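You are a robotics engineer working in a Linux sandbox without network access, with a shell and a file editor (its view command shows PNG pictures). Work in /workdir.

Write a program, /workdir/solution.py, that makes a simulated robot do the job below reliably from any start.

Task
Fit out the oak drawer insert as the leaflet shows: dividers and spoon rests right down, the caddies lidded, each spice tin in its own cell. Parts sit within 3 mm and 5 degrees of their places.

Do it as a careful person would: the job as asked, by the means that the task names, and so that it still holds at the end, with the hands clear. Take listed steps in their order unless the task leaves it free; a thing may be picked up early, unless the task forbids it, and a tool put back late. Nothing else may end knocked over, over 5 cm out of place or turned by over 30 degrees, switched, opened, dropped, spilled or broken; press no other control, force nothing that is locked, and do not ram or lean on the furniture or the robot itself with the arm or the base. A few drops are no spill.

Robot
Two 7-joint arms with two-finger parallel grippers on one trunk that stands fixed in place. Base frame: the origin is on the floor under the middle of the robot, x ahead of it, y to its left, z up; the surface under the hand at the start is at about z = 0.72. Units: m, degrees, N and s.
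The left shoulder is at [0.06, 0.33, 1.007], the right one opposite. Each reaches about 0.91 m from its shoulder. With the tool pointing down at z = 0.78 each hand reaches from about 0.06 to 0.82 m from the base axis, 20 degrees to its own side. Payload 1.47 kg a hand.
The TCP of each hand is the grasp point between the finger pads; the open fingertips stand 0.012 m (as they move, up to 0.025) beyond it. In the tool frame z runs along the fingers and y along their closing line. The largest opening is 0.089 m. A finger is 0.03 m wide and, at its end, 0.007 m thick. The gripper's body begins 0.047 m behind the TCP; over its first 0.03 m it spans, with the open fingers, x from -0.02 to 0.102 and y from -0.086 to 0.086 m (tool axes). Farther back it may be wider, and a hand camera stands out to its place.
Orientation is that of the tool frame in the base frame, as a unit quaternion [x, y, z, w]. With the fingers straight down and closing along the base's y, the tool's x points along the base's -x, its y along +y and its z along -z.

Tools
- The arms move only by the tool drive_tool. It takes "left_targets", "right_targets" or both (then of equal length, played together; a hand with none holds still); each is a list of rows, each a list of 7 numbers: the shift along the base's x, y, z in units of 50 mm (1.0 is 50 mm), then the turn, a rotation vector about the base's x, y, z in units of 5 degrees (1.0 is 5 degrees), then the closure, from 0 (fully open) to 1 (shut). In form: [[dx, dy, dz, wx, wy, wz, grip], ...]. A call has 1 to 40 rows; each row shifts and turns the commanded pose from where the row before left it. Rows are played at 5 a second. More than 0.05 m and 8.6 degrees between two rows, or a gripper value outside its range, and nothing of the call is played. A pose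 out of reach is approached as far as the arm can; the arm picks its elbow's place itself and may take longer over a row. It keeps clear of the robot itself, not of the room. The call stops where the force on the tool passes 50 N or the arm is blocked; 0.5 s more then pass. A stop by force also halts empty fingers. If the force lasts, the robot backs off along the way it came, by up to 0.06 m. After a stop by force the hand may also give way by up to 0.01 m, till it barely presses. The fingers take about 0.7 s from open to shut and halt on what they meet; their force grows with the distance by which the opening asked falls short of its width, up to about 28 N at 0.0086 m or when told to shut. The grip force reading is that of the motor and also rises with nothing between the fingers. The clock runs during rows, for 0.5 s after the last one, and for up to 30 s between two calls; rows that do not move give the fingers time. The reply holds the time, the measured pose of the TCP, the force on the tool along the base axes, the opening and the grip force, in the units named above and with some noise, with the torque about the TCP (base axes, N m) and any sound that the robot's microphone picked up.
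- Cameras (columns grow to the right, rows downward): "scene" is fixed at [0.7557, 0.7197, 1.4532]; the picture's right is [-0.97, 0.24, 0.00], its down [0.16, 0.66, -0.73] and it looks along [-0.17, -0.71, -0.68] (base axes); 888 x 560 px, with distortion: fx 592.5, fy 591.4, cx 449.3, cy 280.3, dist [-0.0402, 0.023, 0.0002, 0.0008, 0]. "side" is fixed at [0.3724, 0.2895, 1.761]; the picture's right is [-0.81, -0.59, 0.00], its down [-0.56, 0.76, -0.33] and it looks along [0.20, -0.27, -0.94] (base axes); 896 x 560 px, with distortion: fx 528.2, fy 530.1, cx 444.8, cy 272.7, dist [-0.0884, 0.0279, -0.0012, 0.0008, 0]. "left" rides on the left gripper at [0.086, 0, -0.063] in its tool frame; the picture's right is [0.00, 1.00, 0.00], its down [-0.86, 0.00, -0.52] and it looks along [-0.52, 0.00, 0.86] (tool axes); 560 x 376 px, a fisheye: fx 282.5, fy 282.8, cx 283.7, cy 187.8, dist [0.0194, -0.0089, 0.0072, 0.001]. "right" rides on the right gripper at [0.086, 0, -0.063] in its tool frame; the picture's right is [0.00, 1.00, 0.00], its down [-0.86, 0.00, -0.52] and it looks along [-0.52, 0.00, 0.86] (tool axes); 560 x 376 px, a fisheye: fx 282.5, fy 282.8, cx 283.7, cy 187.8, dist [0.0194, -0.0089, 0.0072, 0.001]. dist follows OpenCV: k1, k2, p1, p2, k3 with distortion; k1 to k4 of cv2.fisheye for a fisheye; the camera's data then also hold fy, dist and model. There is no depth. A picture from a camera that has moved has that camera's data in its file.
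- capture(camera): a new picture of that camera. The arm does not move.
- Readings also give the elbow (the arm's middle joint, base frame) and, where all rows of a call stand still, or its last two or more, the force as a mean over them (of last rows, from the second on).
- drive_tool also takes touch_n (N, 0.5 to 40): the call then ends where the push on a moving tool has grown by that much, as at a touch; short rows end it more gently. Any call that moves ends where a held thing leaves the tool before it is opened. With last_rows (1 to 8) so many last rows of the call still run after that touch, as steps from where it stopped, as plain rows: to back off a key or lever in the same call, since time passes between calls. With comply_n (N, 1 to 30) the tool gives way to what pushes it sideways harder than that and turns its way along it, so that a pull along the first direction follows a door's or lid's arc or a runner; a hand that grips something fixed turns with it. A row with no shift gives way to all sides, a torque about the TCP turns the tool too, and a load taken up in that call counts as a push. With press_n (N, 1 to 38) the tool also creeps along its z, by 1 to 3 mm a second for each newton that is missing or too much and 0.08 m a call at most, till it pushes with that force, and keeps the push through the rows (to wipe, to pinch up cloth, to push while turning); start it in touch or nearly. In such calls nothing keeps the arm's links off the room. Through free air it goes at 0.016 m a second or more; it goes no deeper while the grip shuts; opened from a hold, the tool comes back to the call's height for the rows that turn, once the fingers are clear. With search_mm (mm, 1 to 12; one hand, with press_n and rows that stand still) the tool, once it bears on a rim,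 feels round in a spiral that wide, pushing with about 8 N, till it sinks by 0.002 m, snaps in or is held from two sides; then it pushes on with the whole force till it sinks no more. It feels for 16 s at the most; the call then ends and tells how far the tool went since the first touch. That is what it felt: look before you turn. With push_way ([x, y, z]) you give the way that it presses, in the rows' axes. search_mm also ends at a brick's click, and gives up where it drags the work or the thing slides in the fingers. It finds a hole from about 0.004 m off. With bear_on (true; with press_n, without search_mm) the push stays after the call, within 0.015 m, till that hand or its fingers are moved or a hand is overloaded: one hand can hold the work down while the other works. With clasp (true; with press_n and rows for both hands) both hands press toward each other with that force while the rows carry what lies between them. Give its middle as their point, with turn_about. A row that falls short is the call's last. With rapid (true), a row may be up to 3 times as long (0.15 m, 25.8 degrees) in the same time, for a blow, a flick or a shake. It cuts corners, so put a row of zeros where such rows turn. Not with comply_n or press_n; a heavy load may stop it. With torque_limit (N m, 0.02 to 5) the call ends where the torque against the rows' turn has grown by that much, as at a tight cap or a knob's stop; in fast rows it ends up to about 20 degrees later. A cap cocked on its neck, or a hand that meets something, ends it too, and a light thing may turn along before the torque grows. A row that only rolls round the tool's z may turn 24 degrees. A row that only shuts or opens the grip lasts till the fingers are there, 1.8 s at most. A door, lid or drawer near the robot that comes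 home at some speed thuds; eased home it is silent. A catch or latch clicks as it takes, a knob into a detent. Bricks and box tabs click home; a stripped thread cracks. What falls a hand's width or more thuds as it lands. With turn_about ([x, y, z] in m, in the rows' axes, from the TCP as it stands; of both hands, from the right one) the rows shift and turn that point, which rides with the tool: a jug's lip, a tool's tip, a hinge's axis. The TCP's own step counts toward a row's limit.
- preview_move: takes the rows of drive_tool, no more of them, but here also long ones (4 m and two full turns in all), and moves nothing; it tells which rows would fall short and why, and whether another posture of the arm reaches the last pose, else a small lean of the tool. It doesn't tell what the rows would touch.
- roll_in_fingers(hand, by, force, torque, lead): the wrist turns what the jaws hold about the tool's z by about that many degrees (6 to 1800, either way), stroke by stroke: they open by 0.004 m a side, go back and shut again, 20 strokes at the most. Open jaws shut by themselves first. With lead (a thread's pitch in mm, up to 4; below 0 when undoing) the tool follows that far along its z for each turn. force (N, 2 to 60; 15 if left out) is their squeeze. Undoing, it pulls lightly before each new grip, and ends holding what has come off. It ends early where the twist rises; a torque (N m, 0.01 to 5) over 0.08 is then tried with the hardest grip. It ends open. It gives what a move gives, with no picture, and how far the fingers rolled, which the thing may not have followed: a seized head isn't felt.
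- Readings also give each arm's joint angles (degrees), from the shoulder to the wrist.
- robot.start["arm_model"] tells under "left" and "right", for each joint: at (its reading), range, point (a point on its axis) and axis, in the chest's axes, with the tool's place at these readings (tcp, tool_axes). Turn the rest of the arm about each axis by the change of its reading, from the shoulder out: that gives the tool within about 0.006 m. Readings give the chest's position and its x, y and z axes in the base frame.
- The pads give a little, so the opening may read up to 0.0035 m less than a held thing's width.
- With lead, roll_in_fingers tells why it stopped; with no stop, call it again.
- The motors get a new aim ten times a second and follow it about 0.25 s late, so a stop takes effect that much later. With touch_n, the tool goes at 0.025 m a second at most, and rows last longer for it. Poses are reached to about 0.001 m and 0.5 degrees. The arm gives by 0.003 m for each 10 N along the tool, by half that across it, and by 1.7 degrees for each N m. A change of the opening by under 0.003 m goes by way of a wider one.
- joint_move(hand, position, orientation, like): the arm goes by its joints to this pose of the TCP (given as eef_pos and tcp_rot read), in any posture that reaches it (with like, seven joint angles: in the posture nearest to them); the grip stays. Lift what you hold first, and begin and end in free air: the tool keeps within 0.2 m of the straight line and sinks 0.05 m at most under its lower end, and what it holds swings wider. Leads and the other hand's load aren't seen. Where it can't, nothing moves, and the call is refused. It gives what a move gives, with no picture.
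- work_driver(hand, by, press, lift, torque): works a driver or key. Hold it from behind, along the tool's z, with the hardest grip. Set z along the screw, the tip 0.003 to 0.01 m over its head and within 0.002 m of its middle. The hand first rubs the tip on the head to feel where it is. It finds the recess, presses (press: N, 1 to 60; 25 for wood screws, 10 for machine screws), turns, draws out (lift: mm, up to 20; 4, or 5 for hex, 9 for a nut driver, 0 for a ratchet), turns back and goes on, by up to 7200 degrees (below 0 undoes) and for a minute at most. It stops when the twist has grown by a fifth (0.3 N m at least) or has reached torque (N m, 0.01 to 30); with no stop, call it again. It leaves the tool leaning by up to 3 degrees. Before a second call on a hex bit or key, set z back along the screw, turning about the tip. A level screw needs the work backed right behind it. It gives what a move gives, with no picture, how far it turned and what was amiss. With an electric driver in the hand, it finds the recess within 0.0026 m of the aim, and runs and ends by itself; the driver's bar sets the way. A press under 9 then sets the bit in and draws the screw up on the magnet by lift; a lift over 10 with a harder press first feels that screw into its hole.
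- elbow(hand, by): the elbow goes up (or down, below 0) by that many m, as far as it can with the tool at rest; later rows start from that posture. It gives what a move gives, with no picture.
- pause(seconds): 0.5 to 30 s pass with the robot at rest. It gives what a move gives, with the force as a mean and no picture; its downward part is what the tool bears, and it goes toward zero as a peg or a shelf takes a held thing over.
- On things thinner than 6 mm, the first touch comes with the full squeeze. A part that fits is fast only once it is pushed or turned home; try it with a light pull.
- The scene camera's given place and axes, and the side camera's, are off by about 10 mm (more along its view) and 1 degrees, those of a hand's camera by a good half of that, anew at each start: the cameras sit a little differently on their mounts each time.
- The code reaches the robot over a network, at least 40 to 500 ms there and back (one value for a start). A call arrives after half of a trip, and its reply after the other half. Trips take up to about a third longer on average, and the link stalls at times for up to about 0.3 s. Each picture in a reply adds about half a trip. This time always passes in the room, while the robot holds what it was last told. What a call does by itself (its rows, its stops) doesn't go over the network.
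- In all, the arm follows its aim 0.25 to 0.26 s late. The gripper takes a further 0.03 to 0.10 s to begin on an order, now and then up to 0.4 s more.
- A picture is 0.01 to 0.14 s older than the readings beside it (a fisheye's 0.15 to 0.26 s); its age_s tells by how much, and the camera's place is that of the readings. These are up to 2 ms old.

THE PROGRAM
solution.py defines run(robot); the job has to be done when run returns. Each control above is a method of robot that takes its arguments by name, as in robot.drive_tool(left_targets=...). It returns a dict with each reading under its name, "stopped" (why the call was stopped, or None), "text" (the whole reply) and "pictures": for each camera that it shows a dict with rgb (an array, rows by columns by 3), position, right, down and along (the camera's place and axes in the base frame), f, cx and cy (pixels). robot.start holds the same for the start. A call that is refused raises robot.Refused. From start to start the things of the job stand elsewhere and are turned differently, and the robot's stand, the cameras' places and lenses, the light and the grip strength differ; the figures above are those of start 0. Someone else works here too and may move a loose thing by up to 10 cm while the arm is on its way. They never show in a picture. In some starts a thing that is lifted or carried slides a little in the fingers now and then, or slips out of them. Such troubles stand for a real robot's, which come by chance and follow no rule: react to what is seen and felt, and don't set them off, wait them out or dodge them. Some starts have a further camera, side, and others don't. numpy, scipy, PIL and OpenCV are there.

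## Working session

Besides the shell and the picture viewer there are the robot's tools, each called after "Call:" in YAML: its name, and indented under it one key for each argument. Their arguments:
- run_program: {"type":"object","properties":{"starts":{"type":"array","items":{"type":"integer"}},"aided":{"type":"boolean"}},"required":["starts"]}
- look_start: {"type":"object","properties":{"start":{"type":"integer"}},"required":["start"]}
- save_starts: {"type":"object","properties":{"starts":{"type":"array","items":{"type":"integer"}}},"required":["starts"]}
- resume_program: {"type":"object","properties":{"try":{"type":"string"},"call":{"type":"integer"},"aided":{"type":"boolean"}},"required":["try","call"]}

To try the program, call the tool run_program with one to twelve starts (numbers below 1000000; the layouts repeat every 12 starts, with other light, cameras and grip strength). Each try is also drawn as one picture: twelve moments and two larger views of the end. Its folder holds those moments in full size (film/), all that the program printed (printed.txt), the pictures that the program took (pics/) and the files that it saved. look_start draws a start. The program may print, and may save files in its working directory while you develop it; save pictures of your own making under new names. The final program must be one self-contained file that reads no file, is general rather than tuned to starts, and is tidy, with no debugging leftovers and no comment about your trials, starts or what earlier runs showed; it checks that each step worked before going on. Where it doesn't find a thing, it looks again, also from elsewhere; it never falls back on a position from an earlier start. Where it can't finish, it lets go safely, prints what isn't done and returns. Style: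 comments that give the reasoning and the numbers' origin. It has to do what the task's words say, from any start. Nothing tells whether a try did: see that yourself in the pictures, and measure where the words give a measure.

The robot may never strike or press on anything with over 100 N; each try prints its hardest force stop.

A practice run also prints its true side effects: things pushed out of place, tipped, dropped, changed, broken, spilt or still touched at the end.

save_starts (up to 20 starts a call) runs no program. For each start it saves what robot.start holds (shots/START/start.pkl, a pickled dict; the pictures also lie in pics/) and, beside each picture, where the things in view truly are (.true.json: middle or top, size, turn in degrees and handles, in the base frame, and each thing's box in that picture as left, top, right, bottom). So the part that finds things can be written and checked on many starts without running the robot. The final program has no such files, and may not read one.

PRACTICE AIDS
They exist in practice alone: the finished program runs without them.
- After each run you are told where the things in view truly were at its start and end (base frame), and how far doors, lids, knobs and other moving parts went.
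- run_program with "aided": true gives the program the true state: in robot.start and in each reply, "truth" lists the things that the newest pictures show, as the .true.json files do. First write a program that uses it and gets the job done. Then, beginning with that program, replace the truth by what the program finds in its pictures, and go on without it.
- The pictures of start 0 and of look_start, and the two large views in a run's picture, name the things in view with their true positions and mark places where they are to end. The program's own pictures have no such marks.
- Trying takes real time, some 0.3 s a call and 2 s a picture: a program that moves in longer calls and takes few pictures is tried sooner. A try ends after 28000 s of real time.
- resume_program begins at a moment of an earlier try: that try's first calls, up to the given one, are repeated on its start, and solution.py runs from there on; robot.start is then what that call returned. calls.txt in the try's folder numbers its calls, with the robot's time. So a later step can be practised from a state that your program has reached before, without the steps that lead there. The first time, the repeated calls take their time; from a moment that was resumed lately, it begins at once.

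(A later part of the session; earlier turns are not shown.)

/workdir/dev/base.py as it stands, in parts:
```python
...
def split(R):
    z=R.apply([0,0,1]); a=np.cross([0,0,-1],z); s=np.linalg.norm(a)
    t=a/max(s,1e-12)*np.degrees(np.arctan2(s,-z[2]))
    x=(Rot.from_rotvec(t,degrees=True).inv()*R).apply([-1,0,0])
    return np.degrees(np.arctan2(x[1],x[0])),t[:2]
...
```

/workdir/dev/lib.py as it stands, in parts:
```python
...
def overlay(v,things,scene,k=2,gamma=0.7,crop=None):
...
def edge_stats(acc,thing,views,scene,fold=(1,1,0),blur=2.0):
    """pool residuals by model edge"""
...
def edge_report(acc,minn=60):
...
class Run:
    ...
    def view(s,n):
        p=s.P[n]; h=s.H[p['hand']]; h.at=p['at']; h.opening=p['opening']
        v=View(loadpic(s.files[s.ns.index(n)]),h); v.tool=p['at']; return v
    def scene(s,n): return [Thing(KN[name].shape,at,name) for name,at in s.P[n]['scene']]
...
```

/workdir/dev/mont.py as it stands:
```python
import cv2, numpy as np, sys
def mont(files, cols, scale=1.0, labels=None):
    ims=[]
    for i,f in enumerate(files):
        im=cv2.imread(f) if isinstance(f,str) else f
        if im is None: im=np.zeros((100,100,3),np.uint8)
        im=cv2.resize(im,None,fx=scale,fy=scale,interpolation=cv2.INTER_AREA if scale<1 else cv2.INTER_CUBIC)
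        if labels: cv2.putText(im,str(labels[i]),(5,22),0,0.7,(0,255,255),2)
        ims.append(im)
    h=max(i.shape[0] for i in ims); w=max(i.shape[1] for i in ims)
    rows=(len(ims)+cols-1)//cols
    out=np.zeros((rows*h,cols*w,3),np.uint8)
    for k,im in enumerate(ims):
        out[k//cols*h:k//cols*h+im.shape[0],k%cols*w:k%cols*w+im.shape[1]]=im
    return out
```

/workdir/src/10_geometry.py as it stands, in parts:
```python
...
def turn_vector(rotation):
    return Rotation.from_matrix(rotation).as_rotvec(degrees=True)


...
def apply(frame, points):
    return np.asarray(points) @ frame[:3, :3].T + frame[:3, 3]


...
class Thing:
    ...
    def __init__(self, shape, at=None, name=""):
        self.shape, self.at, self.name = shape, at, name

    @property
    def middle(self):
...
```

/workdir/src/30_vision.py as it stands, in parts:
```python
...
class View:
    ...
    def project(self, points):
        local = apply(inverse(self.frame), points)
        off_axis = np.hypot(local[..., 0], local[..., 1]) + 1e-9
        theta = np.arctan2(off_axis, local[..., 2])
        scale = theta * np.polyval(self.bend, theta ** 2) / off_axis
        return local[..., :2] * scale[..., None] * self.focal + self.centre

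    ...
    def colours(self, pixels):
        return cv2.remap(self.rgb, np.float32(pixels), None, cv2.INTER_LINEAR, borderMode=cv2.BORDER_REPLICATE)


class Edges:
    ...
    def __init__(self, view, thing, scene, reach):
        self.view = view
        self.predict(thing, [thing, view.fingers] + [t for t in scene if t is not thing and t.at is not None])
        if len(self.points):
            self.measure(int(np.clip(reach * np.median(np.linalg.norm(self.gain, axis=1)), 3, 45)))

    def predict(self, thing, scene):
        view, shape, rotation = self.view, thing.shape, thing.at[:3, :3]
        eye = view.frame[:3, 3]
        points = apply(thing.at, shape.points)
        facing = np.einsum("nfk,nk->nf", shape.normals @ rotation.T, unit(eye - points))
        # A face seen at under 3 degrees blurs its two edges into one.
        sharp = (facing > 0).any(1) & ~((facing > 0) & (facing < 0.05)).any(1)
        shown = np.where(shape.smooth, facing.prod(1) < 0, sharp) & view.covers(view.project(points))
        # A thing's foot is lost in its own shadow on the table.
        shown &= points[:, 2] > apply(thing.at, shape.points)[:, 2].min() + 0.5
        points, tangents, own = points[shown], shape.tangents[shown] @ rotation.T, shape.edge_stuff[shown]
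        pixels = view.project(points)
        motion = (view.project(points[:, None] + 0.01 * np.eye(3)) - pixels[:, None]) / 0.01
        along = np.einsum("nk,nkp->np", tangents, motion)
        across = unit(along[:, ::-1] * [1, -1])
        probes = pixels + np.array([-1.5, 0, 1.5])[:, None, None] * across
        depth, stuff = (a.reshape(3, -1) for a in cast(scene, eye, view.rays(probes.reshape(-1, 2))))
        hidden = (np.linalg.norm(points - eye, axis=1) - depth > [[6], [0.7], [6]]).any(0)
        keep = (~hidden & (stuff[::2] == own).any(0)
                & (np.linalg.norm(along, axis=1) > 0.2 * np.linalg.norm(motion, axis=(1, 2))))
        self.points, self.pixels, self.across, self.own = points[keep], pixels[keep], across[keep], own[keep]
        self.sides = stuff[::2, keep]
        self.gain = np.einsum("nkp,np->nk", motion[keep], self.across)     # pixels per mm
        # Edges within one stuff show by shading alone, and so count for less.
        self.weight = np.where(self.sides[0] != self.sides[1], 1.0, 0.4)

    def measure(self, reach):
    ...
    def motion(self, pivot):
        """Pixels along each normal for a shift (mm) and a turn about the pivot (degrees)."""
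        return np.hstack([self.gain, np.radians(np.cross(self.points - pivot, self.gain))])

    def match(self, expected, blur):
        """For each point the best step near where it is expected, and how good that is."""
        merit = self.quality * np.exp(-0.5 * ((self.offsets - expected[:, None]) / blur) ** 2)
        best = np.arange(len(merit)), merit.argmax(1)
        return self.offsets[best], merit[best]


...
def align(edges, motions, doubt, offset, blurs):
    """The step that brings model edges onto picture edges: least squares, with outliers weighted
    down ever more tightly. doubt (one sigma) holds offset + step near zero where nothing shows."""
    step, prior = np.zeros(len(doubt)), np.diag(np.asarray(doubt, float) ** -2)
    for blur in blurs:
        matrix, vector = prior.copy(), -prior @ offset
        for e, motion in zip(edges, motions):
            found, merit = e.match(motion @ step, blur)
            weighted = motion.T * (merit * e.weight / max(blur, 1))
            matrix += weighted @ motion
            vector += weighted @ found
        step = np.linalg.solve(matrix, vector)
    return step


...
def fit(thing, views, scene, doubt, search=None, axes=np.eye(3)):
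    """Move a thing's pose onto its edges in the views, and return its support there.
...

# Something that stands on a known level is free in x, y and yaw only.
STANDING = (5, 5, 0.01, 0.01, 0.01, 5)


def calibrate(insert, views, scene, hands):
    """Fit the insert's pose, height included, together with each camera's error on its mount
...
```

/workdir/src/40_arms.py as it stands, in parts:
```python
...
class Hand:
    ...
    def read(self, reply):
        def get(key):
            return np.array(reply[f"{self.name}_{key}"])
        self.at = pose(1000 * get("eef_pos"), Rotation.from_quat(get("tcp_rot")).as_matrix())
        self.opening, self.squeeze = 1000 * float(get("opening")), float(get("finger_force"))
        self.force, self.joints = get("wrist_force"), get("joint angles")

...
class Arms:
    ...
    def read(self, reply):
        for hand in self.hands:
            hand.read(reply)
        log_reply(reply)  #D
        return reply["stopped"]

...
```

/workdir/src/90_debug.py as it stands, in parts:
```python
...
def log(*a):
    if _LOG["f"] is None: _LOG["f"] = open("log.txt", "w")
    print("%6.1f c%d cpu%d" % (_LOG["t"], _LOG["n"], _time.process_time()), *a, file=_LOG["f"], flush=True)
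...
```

```bash
cd /workdir && cat > raw <<'E'
#!/bin/bash
# raw RUN START from to hand(l|r|b)
awk -v a=$3 -v b=$4 '{n=substr($2,2)+0; if(n>=a&&n<=b) print}' /workdir/runs/$1_start$2/log.txt | grep -v 'candidate\|settle' | sed -e 's/ cpu[0-9]*//; s/array(//g; s/stopped in row/row/; s/; the commanded.*//; s/the force on the tool changed by as much as was asked/touch/; s/  */ /g' | { if [ "$5" = l ]; then sed 's/ r \[[^j]*j\[[^]]*\]//'; elif [ "$5" = r ]; then sed 's/> l \[[^j]*j\[[^]]*\]/>/'; else cat; fi; } | cut -c1-170
E
chmod +x raw; ./lg 010 12 'step 3' | head -5;  ./lg 010 0 'step 11' | head -5; ./lg 010 11 'step 10' | head -5; ./lg 010 11 'step 1 ' | head -14
```

```text
 337.5 c189 ==== step 3 cross divider
 337.5 c189 plan cross divider 6.2 {'left': ([0., 0., 0.], 556, [ 0., -0., 47.])}
 347.8 c195 pick fit 0.55 [0.1, 0.4, 0.23, -0.0, 0.0, 0.01]
 361.0 c203 MISHAP a move didn't arrive (the held thing left the tool; the commanded pose is now the measured one)
 859.4 c551 ==== step 11 pepper tin
 859.4 c551 plan pepper tin 8.5 {'right': ([11., -0., 0.], 368, [ 0., -0., 71.])}
 869.0 c556 pick fit 0.81 [0.09, -0.03, 0.92, -0.0, 0.0, 5.22]
 880.9 c564 MISHAP a move didn't arrive (the held thing left the tool; the commanded pose is now the measured one)
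 652.6 c459 ==== step 10 lid
 652.6 c459 plan lid 10.7 {'right': ([-1., -0., -8.], 657, [ 0., 2., 41.])}
 660.0 c464 pick fit 0.75 [0.01, 0.12, -0.17, 0.0, -0.0, 0.14]
 673.5 c474 MISHAP a move didn't arrive (the held thing left the tool; the commanded pose is now the measured one)
 690.6 c488 ==== step 10 lid
 186.8 c125 ==== step 1 long divider
 186.8 c125 plan long divider 30.8 {'left': ([-91., -20., -6.], 708, [-164., 0., 49.]), 'right': ([91., 20., -6.], 706, [164., 0., 49.])}
 193.5 c132 pick fit 0.57 [0.01, 0.35, 0.07, -0.0, -0.0, 0.01]
 210.6 c144 insert fit 0.8 [0.07, -0.29, -0.0, -0.0, -0.0, 0.04]
 225.0 c156 lowered touch 5.03 [([-0.1, -0.9, 1.1], [-0.2, -1.27, 5.03, -0.59, -0.14, -0.33], ([-1. , -0.1, -0.8], [0.76, 0.87, 1.46, 0.39, -0.19, -0.06]]
 226.6 c157 lowered touch 3.79 [([ 1.2, -1.1, 0.4], [0.75, -0.89, 3.79, -0.19, -0.13, 0.0], ([0.7, 1.1, 0.8], [0.75, 0.86, 1.65, 0.47, -0.09, -0.12]]
 230.6 c162 insert fit 0.81 [0.11, 0.02, 0.0, -0.01, -0.0, -0.04]
 245.0 c174 lowered touch 2.6 [([-0.1, -1.6, -0.3], [0.92, -0.91, 2.6, 0.22, -0.0, 0.11], ([-1. , 0.6, -0.3], [0.75, 0.2, 1.15, 0.31, -0.11, 0.0]]
 246.8 c175 lowered touch 2.6 [([ 0.6, -0.4, 1. ], [0.92, -0.81, 2.6, 0.22, -0.0, 0.11], ([-1.1, 0.9, 0.5], [0.41, 0.09, 0.98, 0.24, -0.05, 0.1]]
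 250.8 c180 insert fit 0.79 [-0.26, 0.08, -0.0, -0.0, -0.0, 0.15]
 260.8 c187 lowered touch 1.79 [([-0.8, -2.1, 0.7], [0.39, -0.79, 1.79, 0.54, 0.02, -0.03], ([-2.6, 2.1, -0.7], [0.17, 0.14, 1.78, 0.45, 0.19, 0.07]]
 262.1 c188 lowered None 3.0 [([-3.2, -2.6, 10.1], [1.01, -1.56, 3.0, 0.05, -0.03, -0.11], ([-1.5, 1.6, 2.7], [0.71, -0.7, 0.53, 0.06, 0.11, -0.1]]
 266.1 c193 MISHAP the long divider doesn't go down
 287.5 c209 ==== step 1 long divider
```

```bash
cd /workdir && ./raw 010 12 199 205 l; echo; ./raw 010 0 560 566 r; echo; ./raw 010 11 470 476 r; echo; ./raw 010 11 136 144 b; ./raw 010 11 155 157 b; echo; ./raw 010 8 155 185 l | grep -v 'o8.\./2. F.*\]  *$' | head -30
```

```text
 356.6 c199 > l [615.5, 289.7, 772.2] o8.2/26 F[0, -1, 1] j[-7, 40, 1] 
 358.7 c200 > l [615.3, 290.6, 839.2] o8.2/25 F[0, 1, -2] j[-7, 49, 2] 
 359.9 c201 > l [614.7, 286.7, 838.7] o0.0/18 F[0, -2, 0] j[-7, 49, 2] row 2 (left hand): the held thing left the tool
 361.0 c202 > l [614.9, 289.5, 839.0] o0.0/18 F[0, 0, 0] j[-7, 49, 2] 
 361.0 c203 truth cross divider (0.612, 0.275, 0.743) -4.0 90
 361.0 c203 MISHAP a move didn't arrive (row 2 (left hand): the held thing left the tool
 364.2 c204 > l [614.9, 289.4, 839.0] o89.0/0 F[0, -1, 0] j[-7, 49, 2] 
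 365.4 c205 > l [614.6, 289.6, 863.1] o89.0/0 F[0, 0, -1] j[-7, 52, 2] 

 875.7 c560 > r [427.9, -316.8, 789.8] o65.5/0 F[0, 0, 0] j[-35, 29, -16] 
 877.6 c561 > r [427.9, -316.8, 789.8] o55.0/24 F[-1, 0, 1] j[-35, 29, -16] 
 879.8 c562 > r [429.8, -317.2, 850.6] o45.7/0 F[0, 0, 0] j[-38, 41, -7] row 7 (right hand): the held thing left the tool
 880.9 c563 > r [428.8, -316.9, 849.0] o45.7/0 F[0, 1, -1] j[-38, 41, -7] 
 880.9 c564 truth pepper tin (0.428, -0.317, 0.751) -62.0 0
 880.9 c564 MISHAP a move didn't arrive (row 7 (right hand): the held thing left the tool
 883.4 c565 > r [428.8, -316.9, 849.0] o88.8/0 F[-1, 0, 0] j[-38, 41, -7] 
 884.5 c566 > r [427.4, -316.5, 862.8] o88.8/0 F[0, 0, 0] j[-36, 44, -6] 

 668.6 c470 > r [746.8, -398.2, 761.2] o25.4/0 F[-1, 1, 0] j[-1, 44, -6] 
 670.3 c471 > r [746.9, -398.2, 761.4] o16.1/26 F[1, 0, 1] j[-1, 44, -6] 
 672.6 c472 > r [747.0, -396.4, 839.1] o5.3/0 F[0, 0, 1] j[-1, 52, -5] row 9 (right hand): the held thing left the tool
 673.5 c473 > r [746.3, -396.4, 837.2] o5.3/0 F[0, 0, 0] j[-1, 52, -5] 
 673.5 c474 truth caddy lid (0.748, -0.394, 0.733) -91.0 0
 673.5 c474 MISHAP a move didn't arrive (row 9 (right hand): the held thing left the tool
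 675.7 c475 > r [746.3, -396.4, 837.1] o88.9/0 F[0, 0, 0] j[-1, 52, -5] 
 676.8 c476 > r [746.1, -396.0, 865.0] o88.9/0 F[1, 0, 0] j[-1, 55, -5] 

 200.7 c136 > l [786.1, 154.2, 775.3] o17.7/0 F[0, 0, 0] j[13, 57, -88] r [786.6, -171.9, 775.6] o18.3/0 F[0, 0, 1] j[14, 56, -90] 
 201.6 c137 > l [786.2, 154.3, 774.1] o17.7/0 F[0, -1, 0] j[13, 57, -88] r [786.8, -173.2, 773.3] o18.3/0 F[1, 0, 0] j[14, 56, -90] 
 203.4 c138 > l [787.5, 154.3, 774.6] o8.0/28 F[0, 1, 1] j[13, 57, -88] r [787.1, -173.3, 773.7] o8.0/28 F[0, 0, 0] j[14, 56, -90] 
 205.4 c139 > l [786.6, 154.9, 840.0] o8.0/28 F[1, 1, 0] j[14, 63, -86] r [787.9, -173.0, 840.7] o8.0/28 F[-1, -1, -2] j[14, 63, -88] 
 208.7 c140 > l [579.8, 165.9, 843.9] o8.0/28 F[0, -3, 2] j[16, 39, -85] r [630.6, -154.2, 840.2] o8.0/28 F[-1, 3, -2] j[17, 52, -96] 
 209.5 c141 > l [579.9, 165.9, 843.8] o8.0/28 F[2, -2, 0] j[16, 39, -85] r [630.7, -154.3, 840.1] o8.0/28 F[0, 2, -2] j[17, 52, -96] 
 209.5 c142 truth long divider (0.605, 0.007, 0.813) -81.0 0
 210.6 c143 > l [579.9, 165.9, 843.8] o8.0/28 F[1, -3, 0] j[16, 39, -85] r [630.7, -154.3, 840.1] o8.0/28 F[-1, 2, -4] j[17, 52, -96] 
 210.6 c144 insert fit 0.8 [0.07, -0.29, -0.0, -0.0, -0.0, 0.04]
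 220.7 c155 > l [578.6, 165.3, 828.4] o8.0/28 F[3, -17, 0] j[17, 36, -86] r [630.4, -155.1, 828.4] o8.0/28 F[-3, 17, 0] j[17, 50, -97] 
 225.0 c156 > l [579.4, 165.6, 784.7] o8.0/28 F[0, -1, 1] j[18, 30, -88] r [631.8, -156.5, 781.0] o8.0/28 F[-1, 0, -1] j[17, 45, -99] row 17 (left hand): touch
 225.0 c156 lowered row 17 (left hand): touch
 226.6 c157 > l [579.4, 165.5, 784.6] o8.0/28 F[1, -1, 0] j[17, 30, -88] r [631.7, -156.6, 780.9] o8.0/28 F[1, 1, 1] j[17, 45, -99] row 3 (left hand): touch
 226.6 c157 lowered row 3 (left hand): touch

 255.6 c155 > l [610.3, 246.6, 819.3] o88.3/0 F[0, -1, 1] j[-10, 23, 9] 
 255.6 c156 pick fit 0.56 [-0.17, -0.27, 0.19, 0.0, 0.0, -0.09]
 258.2 c157 > l [610.3, 246.6, 819.3] o18.0/0 F[0, 1, 0] j[-10, 23, 9] 
 260.0 c158 > l [610.7, 245.6, 798.9] o18.0/0 F[0, 0, 0] j[-8, 20, 8] 
 262.2 c159 > l [610.1, 246.1, 771.2] o18.0/0 F[0, -1, 0] j[-8, 16, 8] 
 264.1 c160 > l [610.3, 246.1, 771.5] o7.9/20 F[-1, 0, 0] j[-8, 16, 8] 
 266.1 c161 > l [610.3, 247.5, 837.3] o7.9/20 F[0, 0, -2] j[-9, 25, 9] 
 270.1 c162 > l [582.7, -134.4, 837.8] o7.9/19 F[0, 1, -1] j[-7, 46, 43] 
 271.2 c163 > l [582.7, -134.3, 837.5] o7.9/20 F[0, 0, -1] j[-7, 46, 43] 
 271.2 c164 truth cross divider (0.587, -0.135, 0.813) -5.0 0
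 275.6 c165 > l [582.7, -134.3, 837.6] o7.9/20 F[0, 0, 0] j[-7, 46, 43] 
 276.6 c166 > l [582.7, -134.4, 837.6] o7.9/19 F[0, -1, 0] j[-7, 46, 43] 
 278.3 c168 > l [582.7, -134.4, 837.5] o7.9/20 F[0, 0, -1] j[-7, 46, 43] 
 278.3 c168 hand fit 0.59 [-1.17 0.01 1.01 0.02 -0.29 0.02]
 278.3 c168 insert fit 0.68 [0.1, -0.52, -0.0, 0.0, 0.0, -0.01]
 279.9 c169 > l [584.2, -133.8, 827.4] o7.9/20 F[0, 0, 0] j[-7, 44, 43] 
 280.9 c170 > l [584.8, -133.0, 826.4] o7.9/20 F[0, 1, 0] j[-7, 44, 43] 
 282.9 c171 > l [584.4, -133.5, 817.5] o7.9/20 F[0, 0, 0] j[-8, 44, 44] row 6 (left hand): touch
 282.9 c171 lowered row 6 (left hand): touch
 285.3 c172 > l [583.7, -133.5, 805.1] o7.9/19 F[-3, 2, 2] j[-7, 42, 44] row 8 (left hand): touch
 285.3 c172 lowered row 8 (left hand): touch
 286.9 c173 > l [585.1, -133.0, 833.8] o7.9/20 F[0, 0, 0] j[-7, 46, 43] 
 288.0 c174 > l [585.2, -133.1, 834.0] o7.9/20 F[0, 0, 0] j[-7, 46, 43] 
 288.0 c175 truth long divider (0.566, -0.006, 0.754) -95.0 0
 288.0 c175 truth cross divider (0.59, -0.134, 0.811) -5.0 8
 289.7 c176 > l [585.1, -132.9, 833.4] o7.9/20 F[0, 0, -1] j[-7, 46, 43] 
 290.7 c177 > l [585.2, -133.0, 833.7] o7.9/20 F[-1, -1, 0] j[-7, 46, 43] 
 290.7 c178 truth cross divider (0.59, -0.134, 0.81) -5.0 8
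 293.1 c179 > l [585.1, -132.8, 833.7] o7.9/20 F[0, 0, -2] j[-7, 46, 43] 
 293.1 c179 hand fit 0.61 [ 0.18 0. -0.75 0.02 8.09 -0. ]
```

```bash
cd /workdir && tail -n 14 runs/010_start12/calls.txt | cut -c1-200 | head -3; grep -n '' runs/010_start12/calls.txt | sed -n '200,206p' | cut -c1-220; cd dev; python3 - <<'E'
from lib import *
R=Run('010_start12')
ims=[]
ns=[n for n in R.ns if n>203][:4]
for n in ns:
    v=R.view(n); ims.append((np.clip(v.rgb/255,0,1)**0.7*255).astype(np.uint8)[:,:,::-1])
cv2.imwrite('/workdir/view/a.png',np.vstack([np.hstack(ims[:2]),np.hstack(ims[2:])]))
print([t for t in R.P[ns[2]]['truth'] if 'cross' in t['name']])
E
```

```text
304 505.8 s capture
305 507.8 s drive_tool
306 508.9 s drive_tool
200:200 358.7 s drive_tool
201:201 359.9 s drive_tool
202:202 361.0 s drive_tool
203:203 361.5 s capture
204:204 364.2 s drive_tool
205:205 365.4 s drive_tool
206:206 367.1 s drive_tool
[{'name': 'cross divider', 'centre': [0.612, 0.275, 0.743], 'size': [0.205, 0.008, 0.044], 'yaw': -4.0, 'tilt': 90, 'foot_top_z': [0.739, 0.747]}, {'name': 'cross divider', 'centre': [0.541, -0.122, 0.754], 'size': [0.205, 0.008, 0.044], 'yaw': -14.0, 'tilt': 0, 'foot_top_z': [0.732, 0.776]}]
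```

View /workdir/view/a.png

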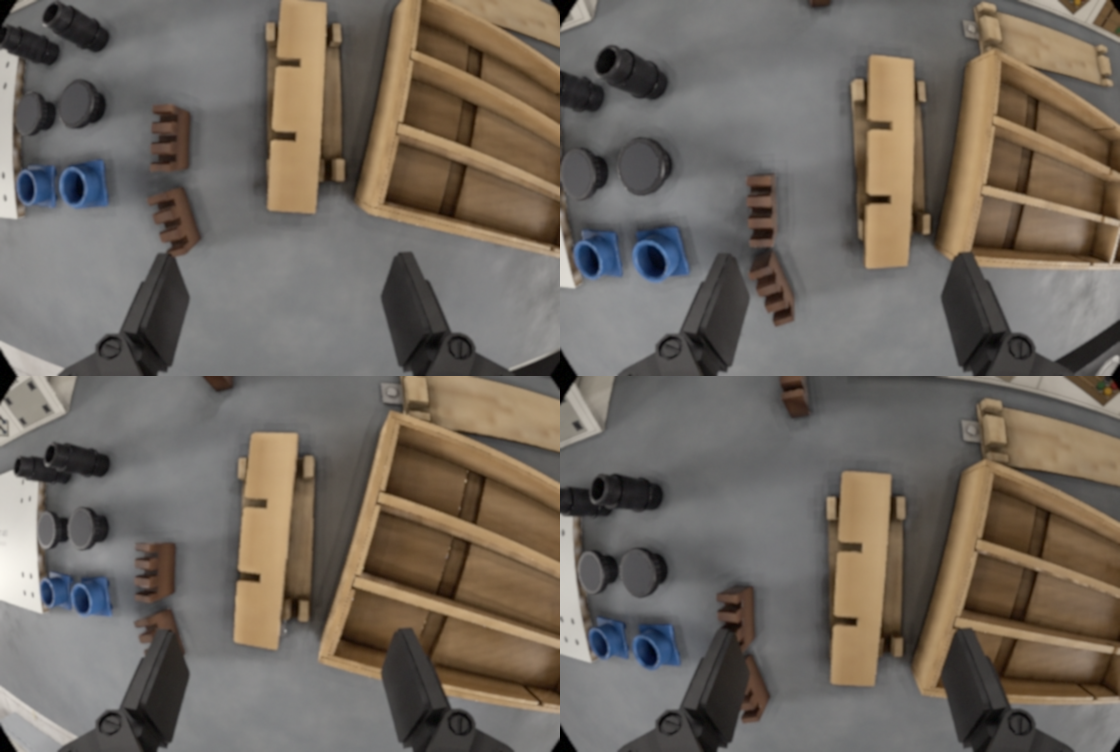

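```bash
cd /workdir/dev; cat >> lib.py <<'E'
import re
def events(run,pat):
    out=[];kind=None
    for l in open(f'/workdir/runs/{run}/log.txt'):
        m=re.search(r'==== step \d+ (.*)',l)
        if m: kind=m.group(1).strip()
        if pat in l: out.append((int(l.split()[1][1:]),kind,l.strip()))
    return out
def held(R,n,kind):
    v=R.view(n); sc=R.scene(n)
    part=min([t for t in sc if t.name==kind],key=lambda t:np.linalg.norm(t.middle-v.tool[:3,3]))
    return v,sc,part
E
python3 - <<'E'
from lib import *
ims=[]
for run,pick in (('010_start8',('pepper tin','curry tin','spoon rest')),('010_start11',('paprika tin','curry tin')),('010_start3',('caddy',))):
    R=Run(run); ev=events(run,'hand fit')
    for k in pick:
        n=[e[0] for e in ev if e[1]==k][-1 if k=='caddy' else 0]
        v,sc,part=held(R,n,k)
        ims.append(overlay(v,[part],sc,k=2)[100:700,280:840])
cv2.imwrite('/workdir/view/a.png',np.vstack([np.hstack(ims[:3]),np.hstack(ims[3:])]))
E
```

```text
(no output)
```

View /workdir/view/a.png

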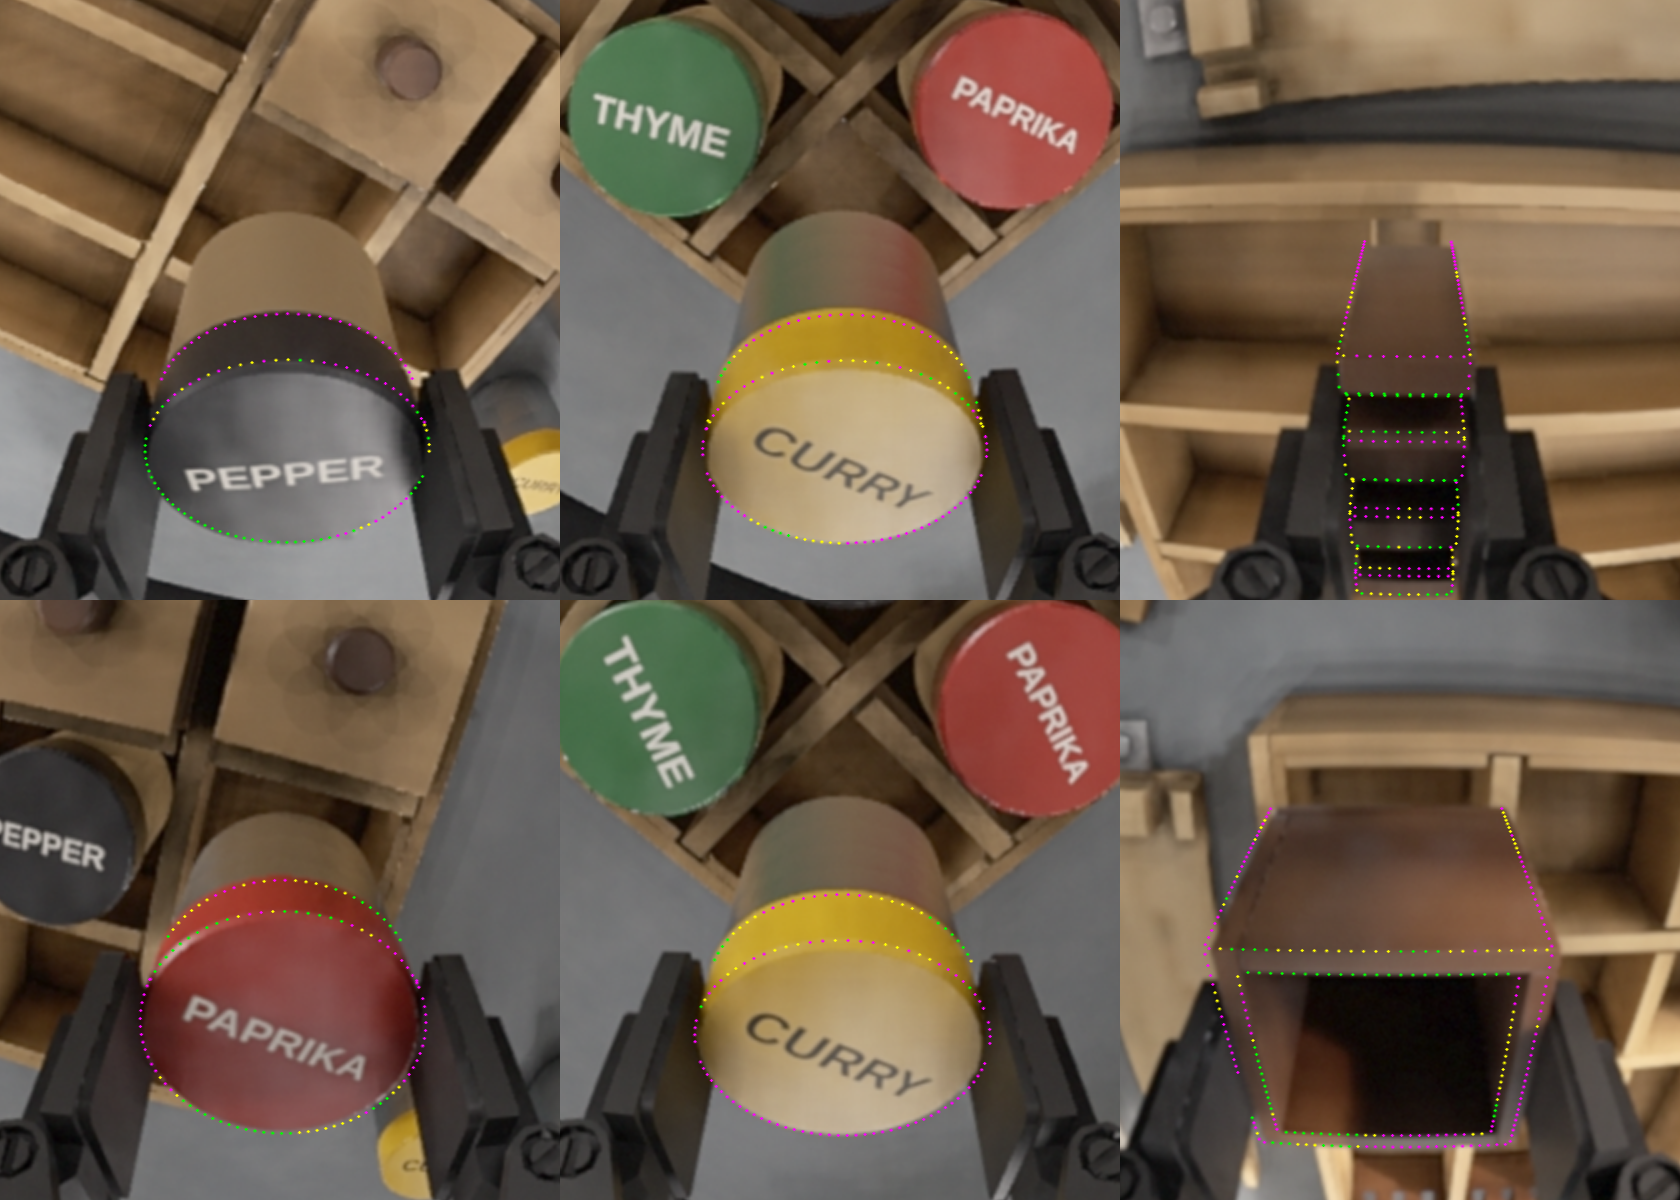

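```bash
cd /workdir && python3 - <<'E'
p='src/30_vision.py'; s=open(p).read()
s=s.replace('''        # A thing's foot is lost in its own shadow on the table.
        shown &= points[:, 2] > apply(thing.at, shape.points)[:, 2].min() + 0.5
''','''        if not thing.held:              # its foot is lost in its own shadow
            shown &= points[:, 2] > points[:, 2].min() + 0.5
''')
s=s.replace('''        hidden = (np.linalg.norm(points - eye, axis=1) - depth > [[6], [0.7], [6]]).any(0)
''','''        behind = np.linalg.norm(points - eye, axis=1) - depth
        hidden = (behind[::2] > 6).any(0) & ~shape.smooth[shown] | (behind[1] > np.where(shape.smooth[shown], 4, 0.7))
''')
s=s.replace('''        # Edges within one stuff''','''        # Bevels and the calibration leave 0.5 mm of doubt, which close up is more than a pixel.
        self.slack = np.hypot(0.8, 0.5 * np.linalg.norm(self.gain, axis=1))
        # Edges within one stuff''')
s=s.replace("((self.offsets - expected[:, None]) / blur) ** 2)","((self.offsets - expected[:, None]) / (blur * self.slack[:, None])) ** 2)")
s=s.replace("weighted = motion.T * (merit * e.weight / max(blur, 1))","weighted = motion.T * (merit * e.weight / max(blur, 1) / e.slack ** 2)")
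s=s.replace("self.measure(int(np.clip(reach * np.median(np.linalg.norm(self.gain, axis=1)), 3, 45)))","self.measure(int(np.clip(max(reach, 1.3) * np.median(np.linalg.norm(self.gain, axis=1)), 3, 45)))")
s=s.replace('''# Something that stands on a known level is free in x, y and yaw only.
STANDING = (5, 5, 0.01, 0.01, 0.01, 5)


''','')
open(p,'w').write(s)
p='src/10_geometry.py'; s=open(p).read()
s=s.replace("        self.shape, self.at, self.name = shape, at, name\n","        self.shape, self.at, self.name = shape, at, name\n        self.held = False\n")
open(p,'w').write(s)
E
cd dev; cat > t8.py <<'E'
from lib import *
runs=sys.argv[1:]
rows=defaultdict(list)
for run in runs:
    R=Run(run); seen=set()
    for n,kind,l in events(run,'hand fit'):
        if 'div' in kind: continue
        v,sc,part=held(R,n,kind); part.held=True; b=part.at; ax=v.tool[:3,:3]
        s=fit(part,[v],sc,(3,1,3,0.1,3,3 if kind=='lid' else 0.1),(5,0,5,0,6,0),ax)
        foot=(part.at[:3,3]-b[:3,3])@ax; rot=turn_vector(part.at[:3,:3]@b[:3,:3].T)@ax
        rows[kind].append('%s/%d %.2f[%.1f %.1f %.1f|%.1f%s]'%(run[9:],n,s,*foot,rot[1],' %.1f'%rot[2] if kind=='lid' else ''))
for k,r in rows.items(): print(k,':','  '.join(r))
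E
python3 t8.py 010_start{0,1,3,8,11}
```

```text
spoon rest : 0/271 0.51[-2.2 0.1 -0.9|-0.9]  0/279 0.49[0.6 0.1 -0.1|0.2]  0/303 0.61[0.5 -0.5 -0.3|-0.6]  1/231 0.49[-1.3 0.4 0.3|-0.7]  1/254 0.55[-2.3 0.2 1.3|-1.2]  1/260 0.54[0.3 0.2 -1.0|0.3]  1/282 0.48[-2.1 1.1 1.3|-1.0]  3/225 0.45[-0.7 -0.0 0.3|-0.9]  3/246 0.51[-1.1 -0.1 -0.4|-1.2]  3/273 0.56[-1.0 0.4 -0.2|-0.6]  8/230 0.45[-0.3 0.5 -0.8|-0.7]  8/253 0.48[-0.7 0.9 -0.3|-0.1]  8/277 0.48[-1.6 0.2 0.5|-0.6]  11/317 0.61[-2.4 0.4 -0.0|-1.4]  11/339 0.63[-0.6 0.2 -0.2|-0.5]  11/363 0.59[-0.3 -0.2 -1.0|-1.0]
caddy : 0/475 0.69[-0.4 -0.7 0.1|-0.1]  0/498 0.58[-0.1 0.1 -0.5|0.3]  1/410 0.66[-1.3 0.1 0.3|-0.1]  1/434 0.58[0.2 0.5 0.1|0.1]  3/294 0.59[-0.2 0.1 0.9|-0.2]  3/316 0.57[-0.0 1.4 -0.4|-0.3]  8/298 0.67[-0.4 0.6 0.6|-0.4]  8/320 0.73[0.6 -1.2 0.3|-0.4]  11/387 0.65[-0.9 0.2 0.2|-0.5]  11/413 0.74[0.6 0.0 4.7|0.2]  11/421 0.58[9.0 -0.0 2.2|8.9]
lid : 0/521 0.70[0.1 -0.1 -0.6|-0.5 0.4]  0/544 0.63[-0.3 -0.2 -0.1|0.1 -0.3]  1/456 0.50[4.3 0.2 -4.4|5.5 -0.9]  1/464 0.64[-3.8 0.9 5.9|-1.0 -0.1]  1/470 0.63[-3.2 1.2 5.3|1.9 0.0]  8/342 0.66[-1.0 0.0 -0.4|0.2 -5.3]  8/364 0.67[-0.9 0.8 0.7|-0.1 -0.2]  11/444 0.60[-1.0 -0.3 0.4|-1.1 -0.2]  11/502 0.70[-0.4 -0.2 -0.6|-0.4 -0.3]
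pepper tin : 1/730 0.50[-3.5 0.9 1.2|0.7]  8/387 0.51[-2.4 -0.5 1.1|1.1]  11/527 0.54[-2.1 -0.0 0.9|0.8]
paprika tin : 1/863 0.52[-2.8 0.8 1.2|-2.7]  8/410 0.58[-2.4 -0.2 0.4|-2.1]  11/550 0.49[-2.0 -0.7 1.3|-1.7]
thyme tin : 1/990 0.52[-2.6 1.2 -0.2|-1.7]  8/433 0.61[-3.5 0.3 -0.1|-2.8]  11/678 0.61[-2.4 -0.3 0.1|-2.3]
curry tin : 1/1143 0.54[-2.8 0.7 1.0|-2.8]  8/456 0.43[-2.4 -0.2 0.8|-2.7]  8/483 0.40[-1.1 -0.5 0.0|-2.1]  8/510 0.41[-1.9 -0.3 0.4|-2.1]  11/706 0.35[-3.4 -0.5 2.0|-2.7]  11/734 0.47[-1.3 -0.6 -0.5|-2.0]  11/762 0.47[-0.7 -0.4 0.0|-1.8]
```

```bash
cd /workdir/dev; cat > t9.py <<'E'
from lib import *
ims=[]
for run,pick in (('010_start8',('pepper tin','curry tin','spoon rest')),('010_start11',('paprika tin','thyme tin','lid'))):
    R=Run(run); ev=events(run,'hand fit')
    for k in pick:
        n=[e[0] for e in ev if e[1]==k][0]
        v,sc,part=held(R,n,k); part.held=True
        fit(part,[v],sc,(0.01,1,0.01,0.01,0.01,0.01),None,v.tool[:3,:3])
        ims.append(overlay(v,[part],sc,k=3)[360:1020,600:1140])
cv2.imwrite('/workdir/view/a.png',np.vstack([np.hstack(ims[:3]),np.hstack(ims[3:])]))
E
python3 t9.py
```

```text
(no output)
```

View /workdir/view/a.png

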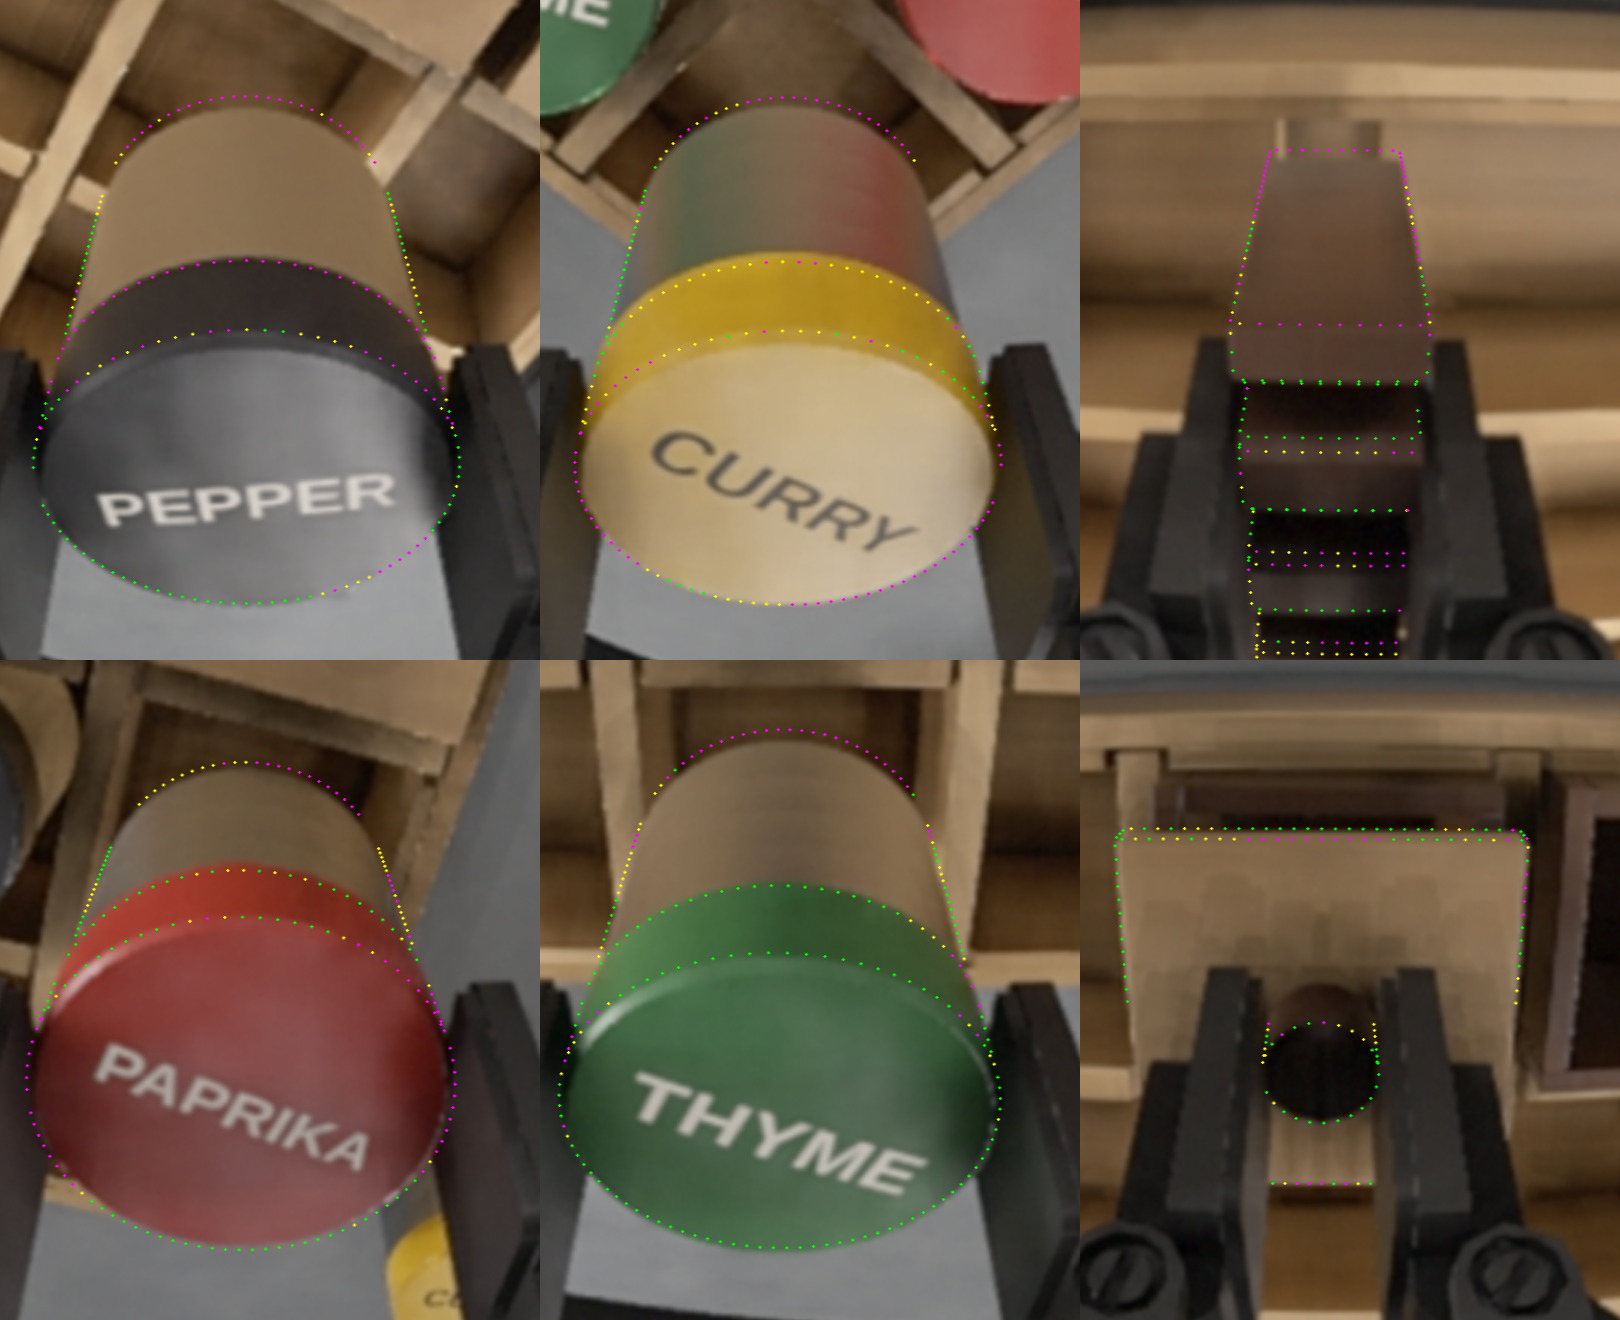

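```bash
cd /workdir/dev; cat > t9.py <<'E'
from lib import *
acc=defaultdict(lambda:defaultdict(list))
for run in ['010_start%d'%i for i in (0,1,3,8,11)]:
    R=Run(run); ev=events(run,'hand fit'); last=None
    for n,k,l in ev:
        if 'div' in k or (last and last[1]==k and n-last[0]<12) or (run,n) in (('010_start11',413),('010_start8',342),('010_start1',456)): last=(n,k); continue
        last=(n,k)
        v,sc,part=held(R,n,k); part.held=True
        fit(part,[v],sc,(0.01,1,0.01,0.01,0.01,0.01),None,v.tool[:3,:3])
        edge_stats(acc[k[-3:]],part,[v],sc,blur=2.5)
        if 'curry' in k or 'pepper' in k:
            pts=apply(v.tool,[[10,0,0]])*0+apply(part.at,[[0,0,62]])+np.array([[20,0,0],[-20,0,0],[0,22,0],[0,-22,0],[28,0,7]])@v.tool[:3,:3].T
            c=v.colours(v.project(pts)[None]); h=cv2.cvtColor(c,cv2.COLOR_RGB2HSV)[0]
            print(run,k,[(int(a),round(float(b),2),int(cc)) for a,b,cc in h])
for k in acc: print(k); edge_report(acc[k],25)
E
python3 t9.py
```

```text
010_start1 pepper tin [(319, 0.06, 63), (310, 0.03, 70), (318, 0.04, 32), (345, 0.05, 36), (20, 0.44, 30)]
010_start1 curry tin [(43, 0.78, 203), (41, 0.75, 191), (36, 0.75, 93), (39, 0.85, 165), (39, 0.91, 143)]
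010_start8 pepper tin [(343, 0.02, 87), (6, 0.02, 91), (353, 0.03, 86), (315, 0.04, 30), (21, 0.31, 26)]
010_start8 curry tin [(38, 0.45, 175), (36, 0.33, 181), (33, 0.32, 154), (35, 0.51, 116), (40, 0.91, 151)]
010_start8 curry tin [(37, 0.56, 157), (37, 0.4, 165), (34, 0.36, 136), (35, 0.57, 112), (40, 0.91, 149)]
010_start8 curry tin [(38, 0.55, 159), (37, 0.39, 168), (33, 0.36, 137), (35, 0.54, 109), (40, 0.91, 151)]
010_start11 pepper tin [(305, 0.04, 25), (16, 0.05, 31), (346, 0.09, 14), (13, 0.12, 15), (27, 0.42, 16)]
010_start11 curry tin [(37, 0.56, 155), (35, 0.3, 169), (34, 0.47, 124), (35, 0.57, 99), (42, 0.91, 173)]
010_start11 curry tin [(38, 0.72, 145), (37, 0.56, 152), (37, 0.78, 92), (36, 0.72, 74), (43, 0.89, 181)]
010_start11 curry tin [(39, 0.72, 136), (37, 0.43, 156), (37, 0.63, 102), (36, 0.68, 84), (43, 0.9, 175)]
est
('x', 9.8, 48.9) 44 shift [ 0.01 -0.01] mad 0.43
('x', 9.8, 50.0) 228 shift [0.18 0.03] mad 0.56
('y', 13.3, 50.0) 238 shift [-0.41  0.74] mad 0.96
('y', 14.4, 48.9) 121 shift [-0.08 -1.04] mad 0.67
('y', 21.6, 48.9) 194 shift [0.85 0.95] mad 1.21
('y', 22.7, 50.0) 278 shift [0.4  0.63] mad 0.78
('y', 29.4, 50.0) 217 shift [-0.03  0.47] mad 0.82
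('y', 3.6, 48.9) 83 shift [-0.43 -0.03] mad 0.85
('y', 4.7, 50.0) 224 shift [0.43 0.7 ] mad 0.74
('z', 14.4, 9.8) 59 shift [0.08 0.19] mad 0.39
('z', 21.6, 9.8) 28 shift [ 0.03 -0.14] mad 0.20
('z', 29.4, 9.8) 439 shift [ 0.07 -0.16] mad 0.43
('z', 3.6, 9.8) 42 shift [-0.   -0.11] mad 0.26
ddy
('x', 24.0, 58.0) 362 shift [0.18 0.11] mad 0.51
('x', 29.0, 0.0) 57 shift [-0.22  0.06] mad 0.69
('x', 29.0, 58.0) 353 shift [ 0.   -0.11] mad 0.45
('y', 24.0, 58.0) 387 shift [0.33 0.07] mad 0.77
('y', 29.0, 0.0) 135 shift [-0.09  0.  ] mad 0.68
('y', 29.0, 58.0) 404 shift [-0.09 -0.11] mad 0.78
('z', 29.0, 29.0) 434 shift [-0.19 -0.02] mad 0.42
lid
('rim', 7.8, 25.6) 87 shift [0.08 0.02] mad 0.32
('sil', 7.8) 51 shift [0.02 0.  ] mad 0.36
('x', 29.0, 12.0) 142 shift [0.   0.39] mad 0.37
('x', 29.0, 6.0) 140 shift [-0.35  0.35] mad 0.27
('y', 29.0, 12.0) 137 shift [0.13 0.02] mad 0.36
('z', 29.0, 29.0) 29 shift [-0.17 -0.07] mad 0.35
tin
('rim', 27.5, 0.0) 244 shift [-1.07 -0.88] mad 0.58
('rim', 27.8, 49.0) 375 shift [0.22 1.05] mad 0.72
('rim', 27.8, 62.0) 792 shift [-0.18  0.44] mad 0.98
('rim', 27.9, 62.0) 41 shift [0.06 0.27] mad 0.77
('sil', 27.5) 485 shift [-0.41  0.  ] mad 0.40
('sil', 27.8) 125 shift [-0.07  0.  ] mad 0.51
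```

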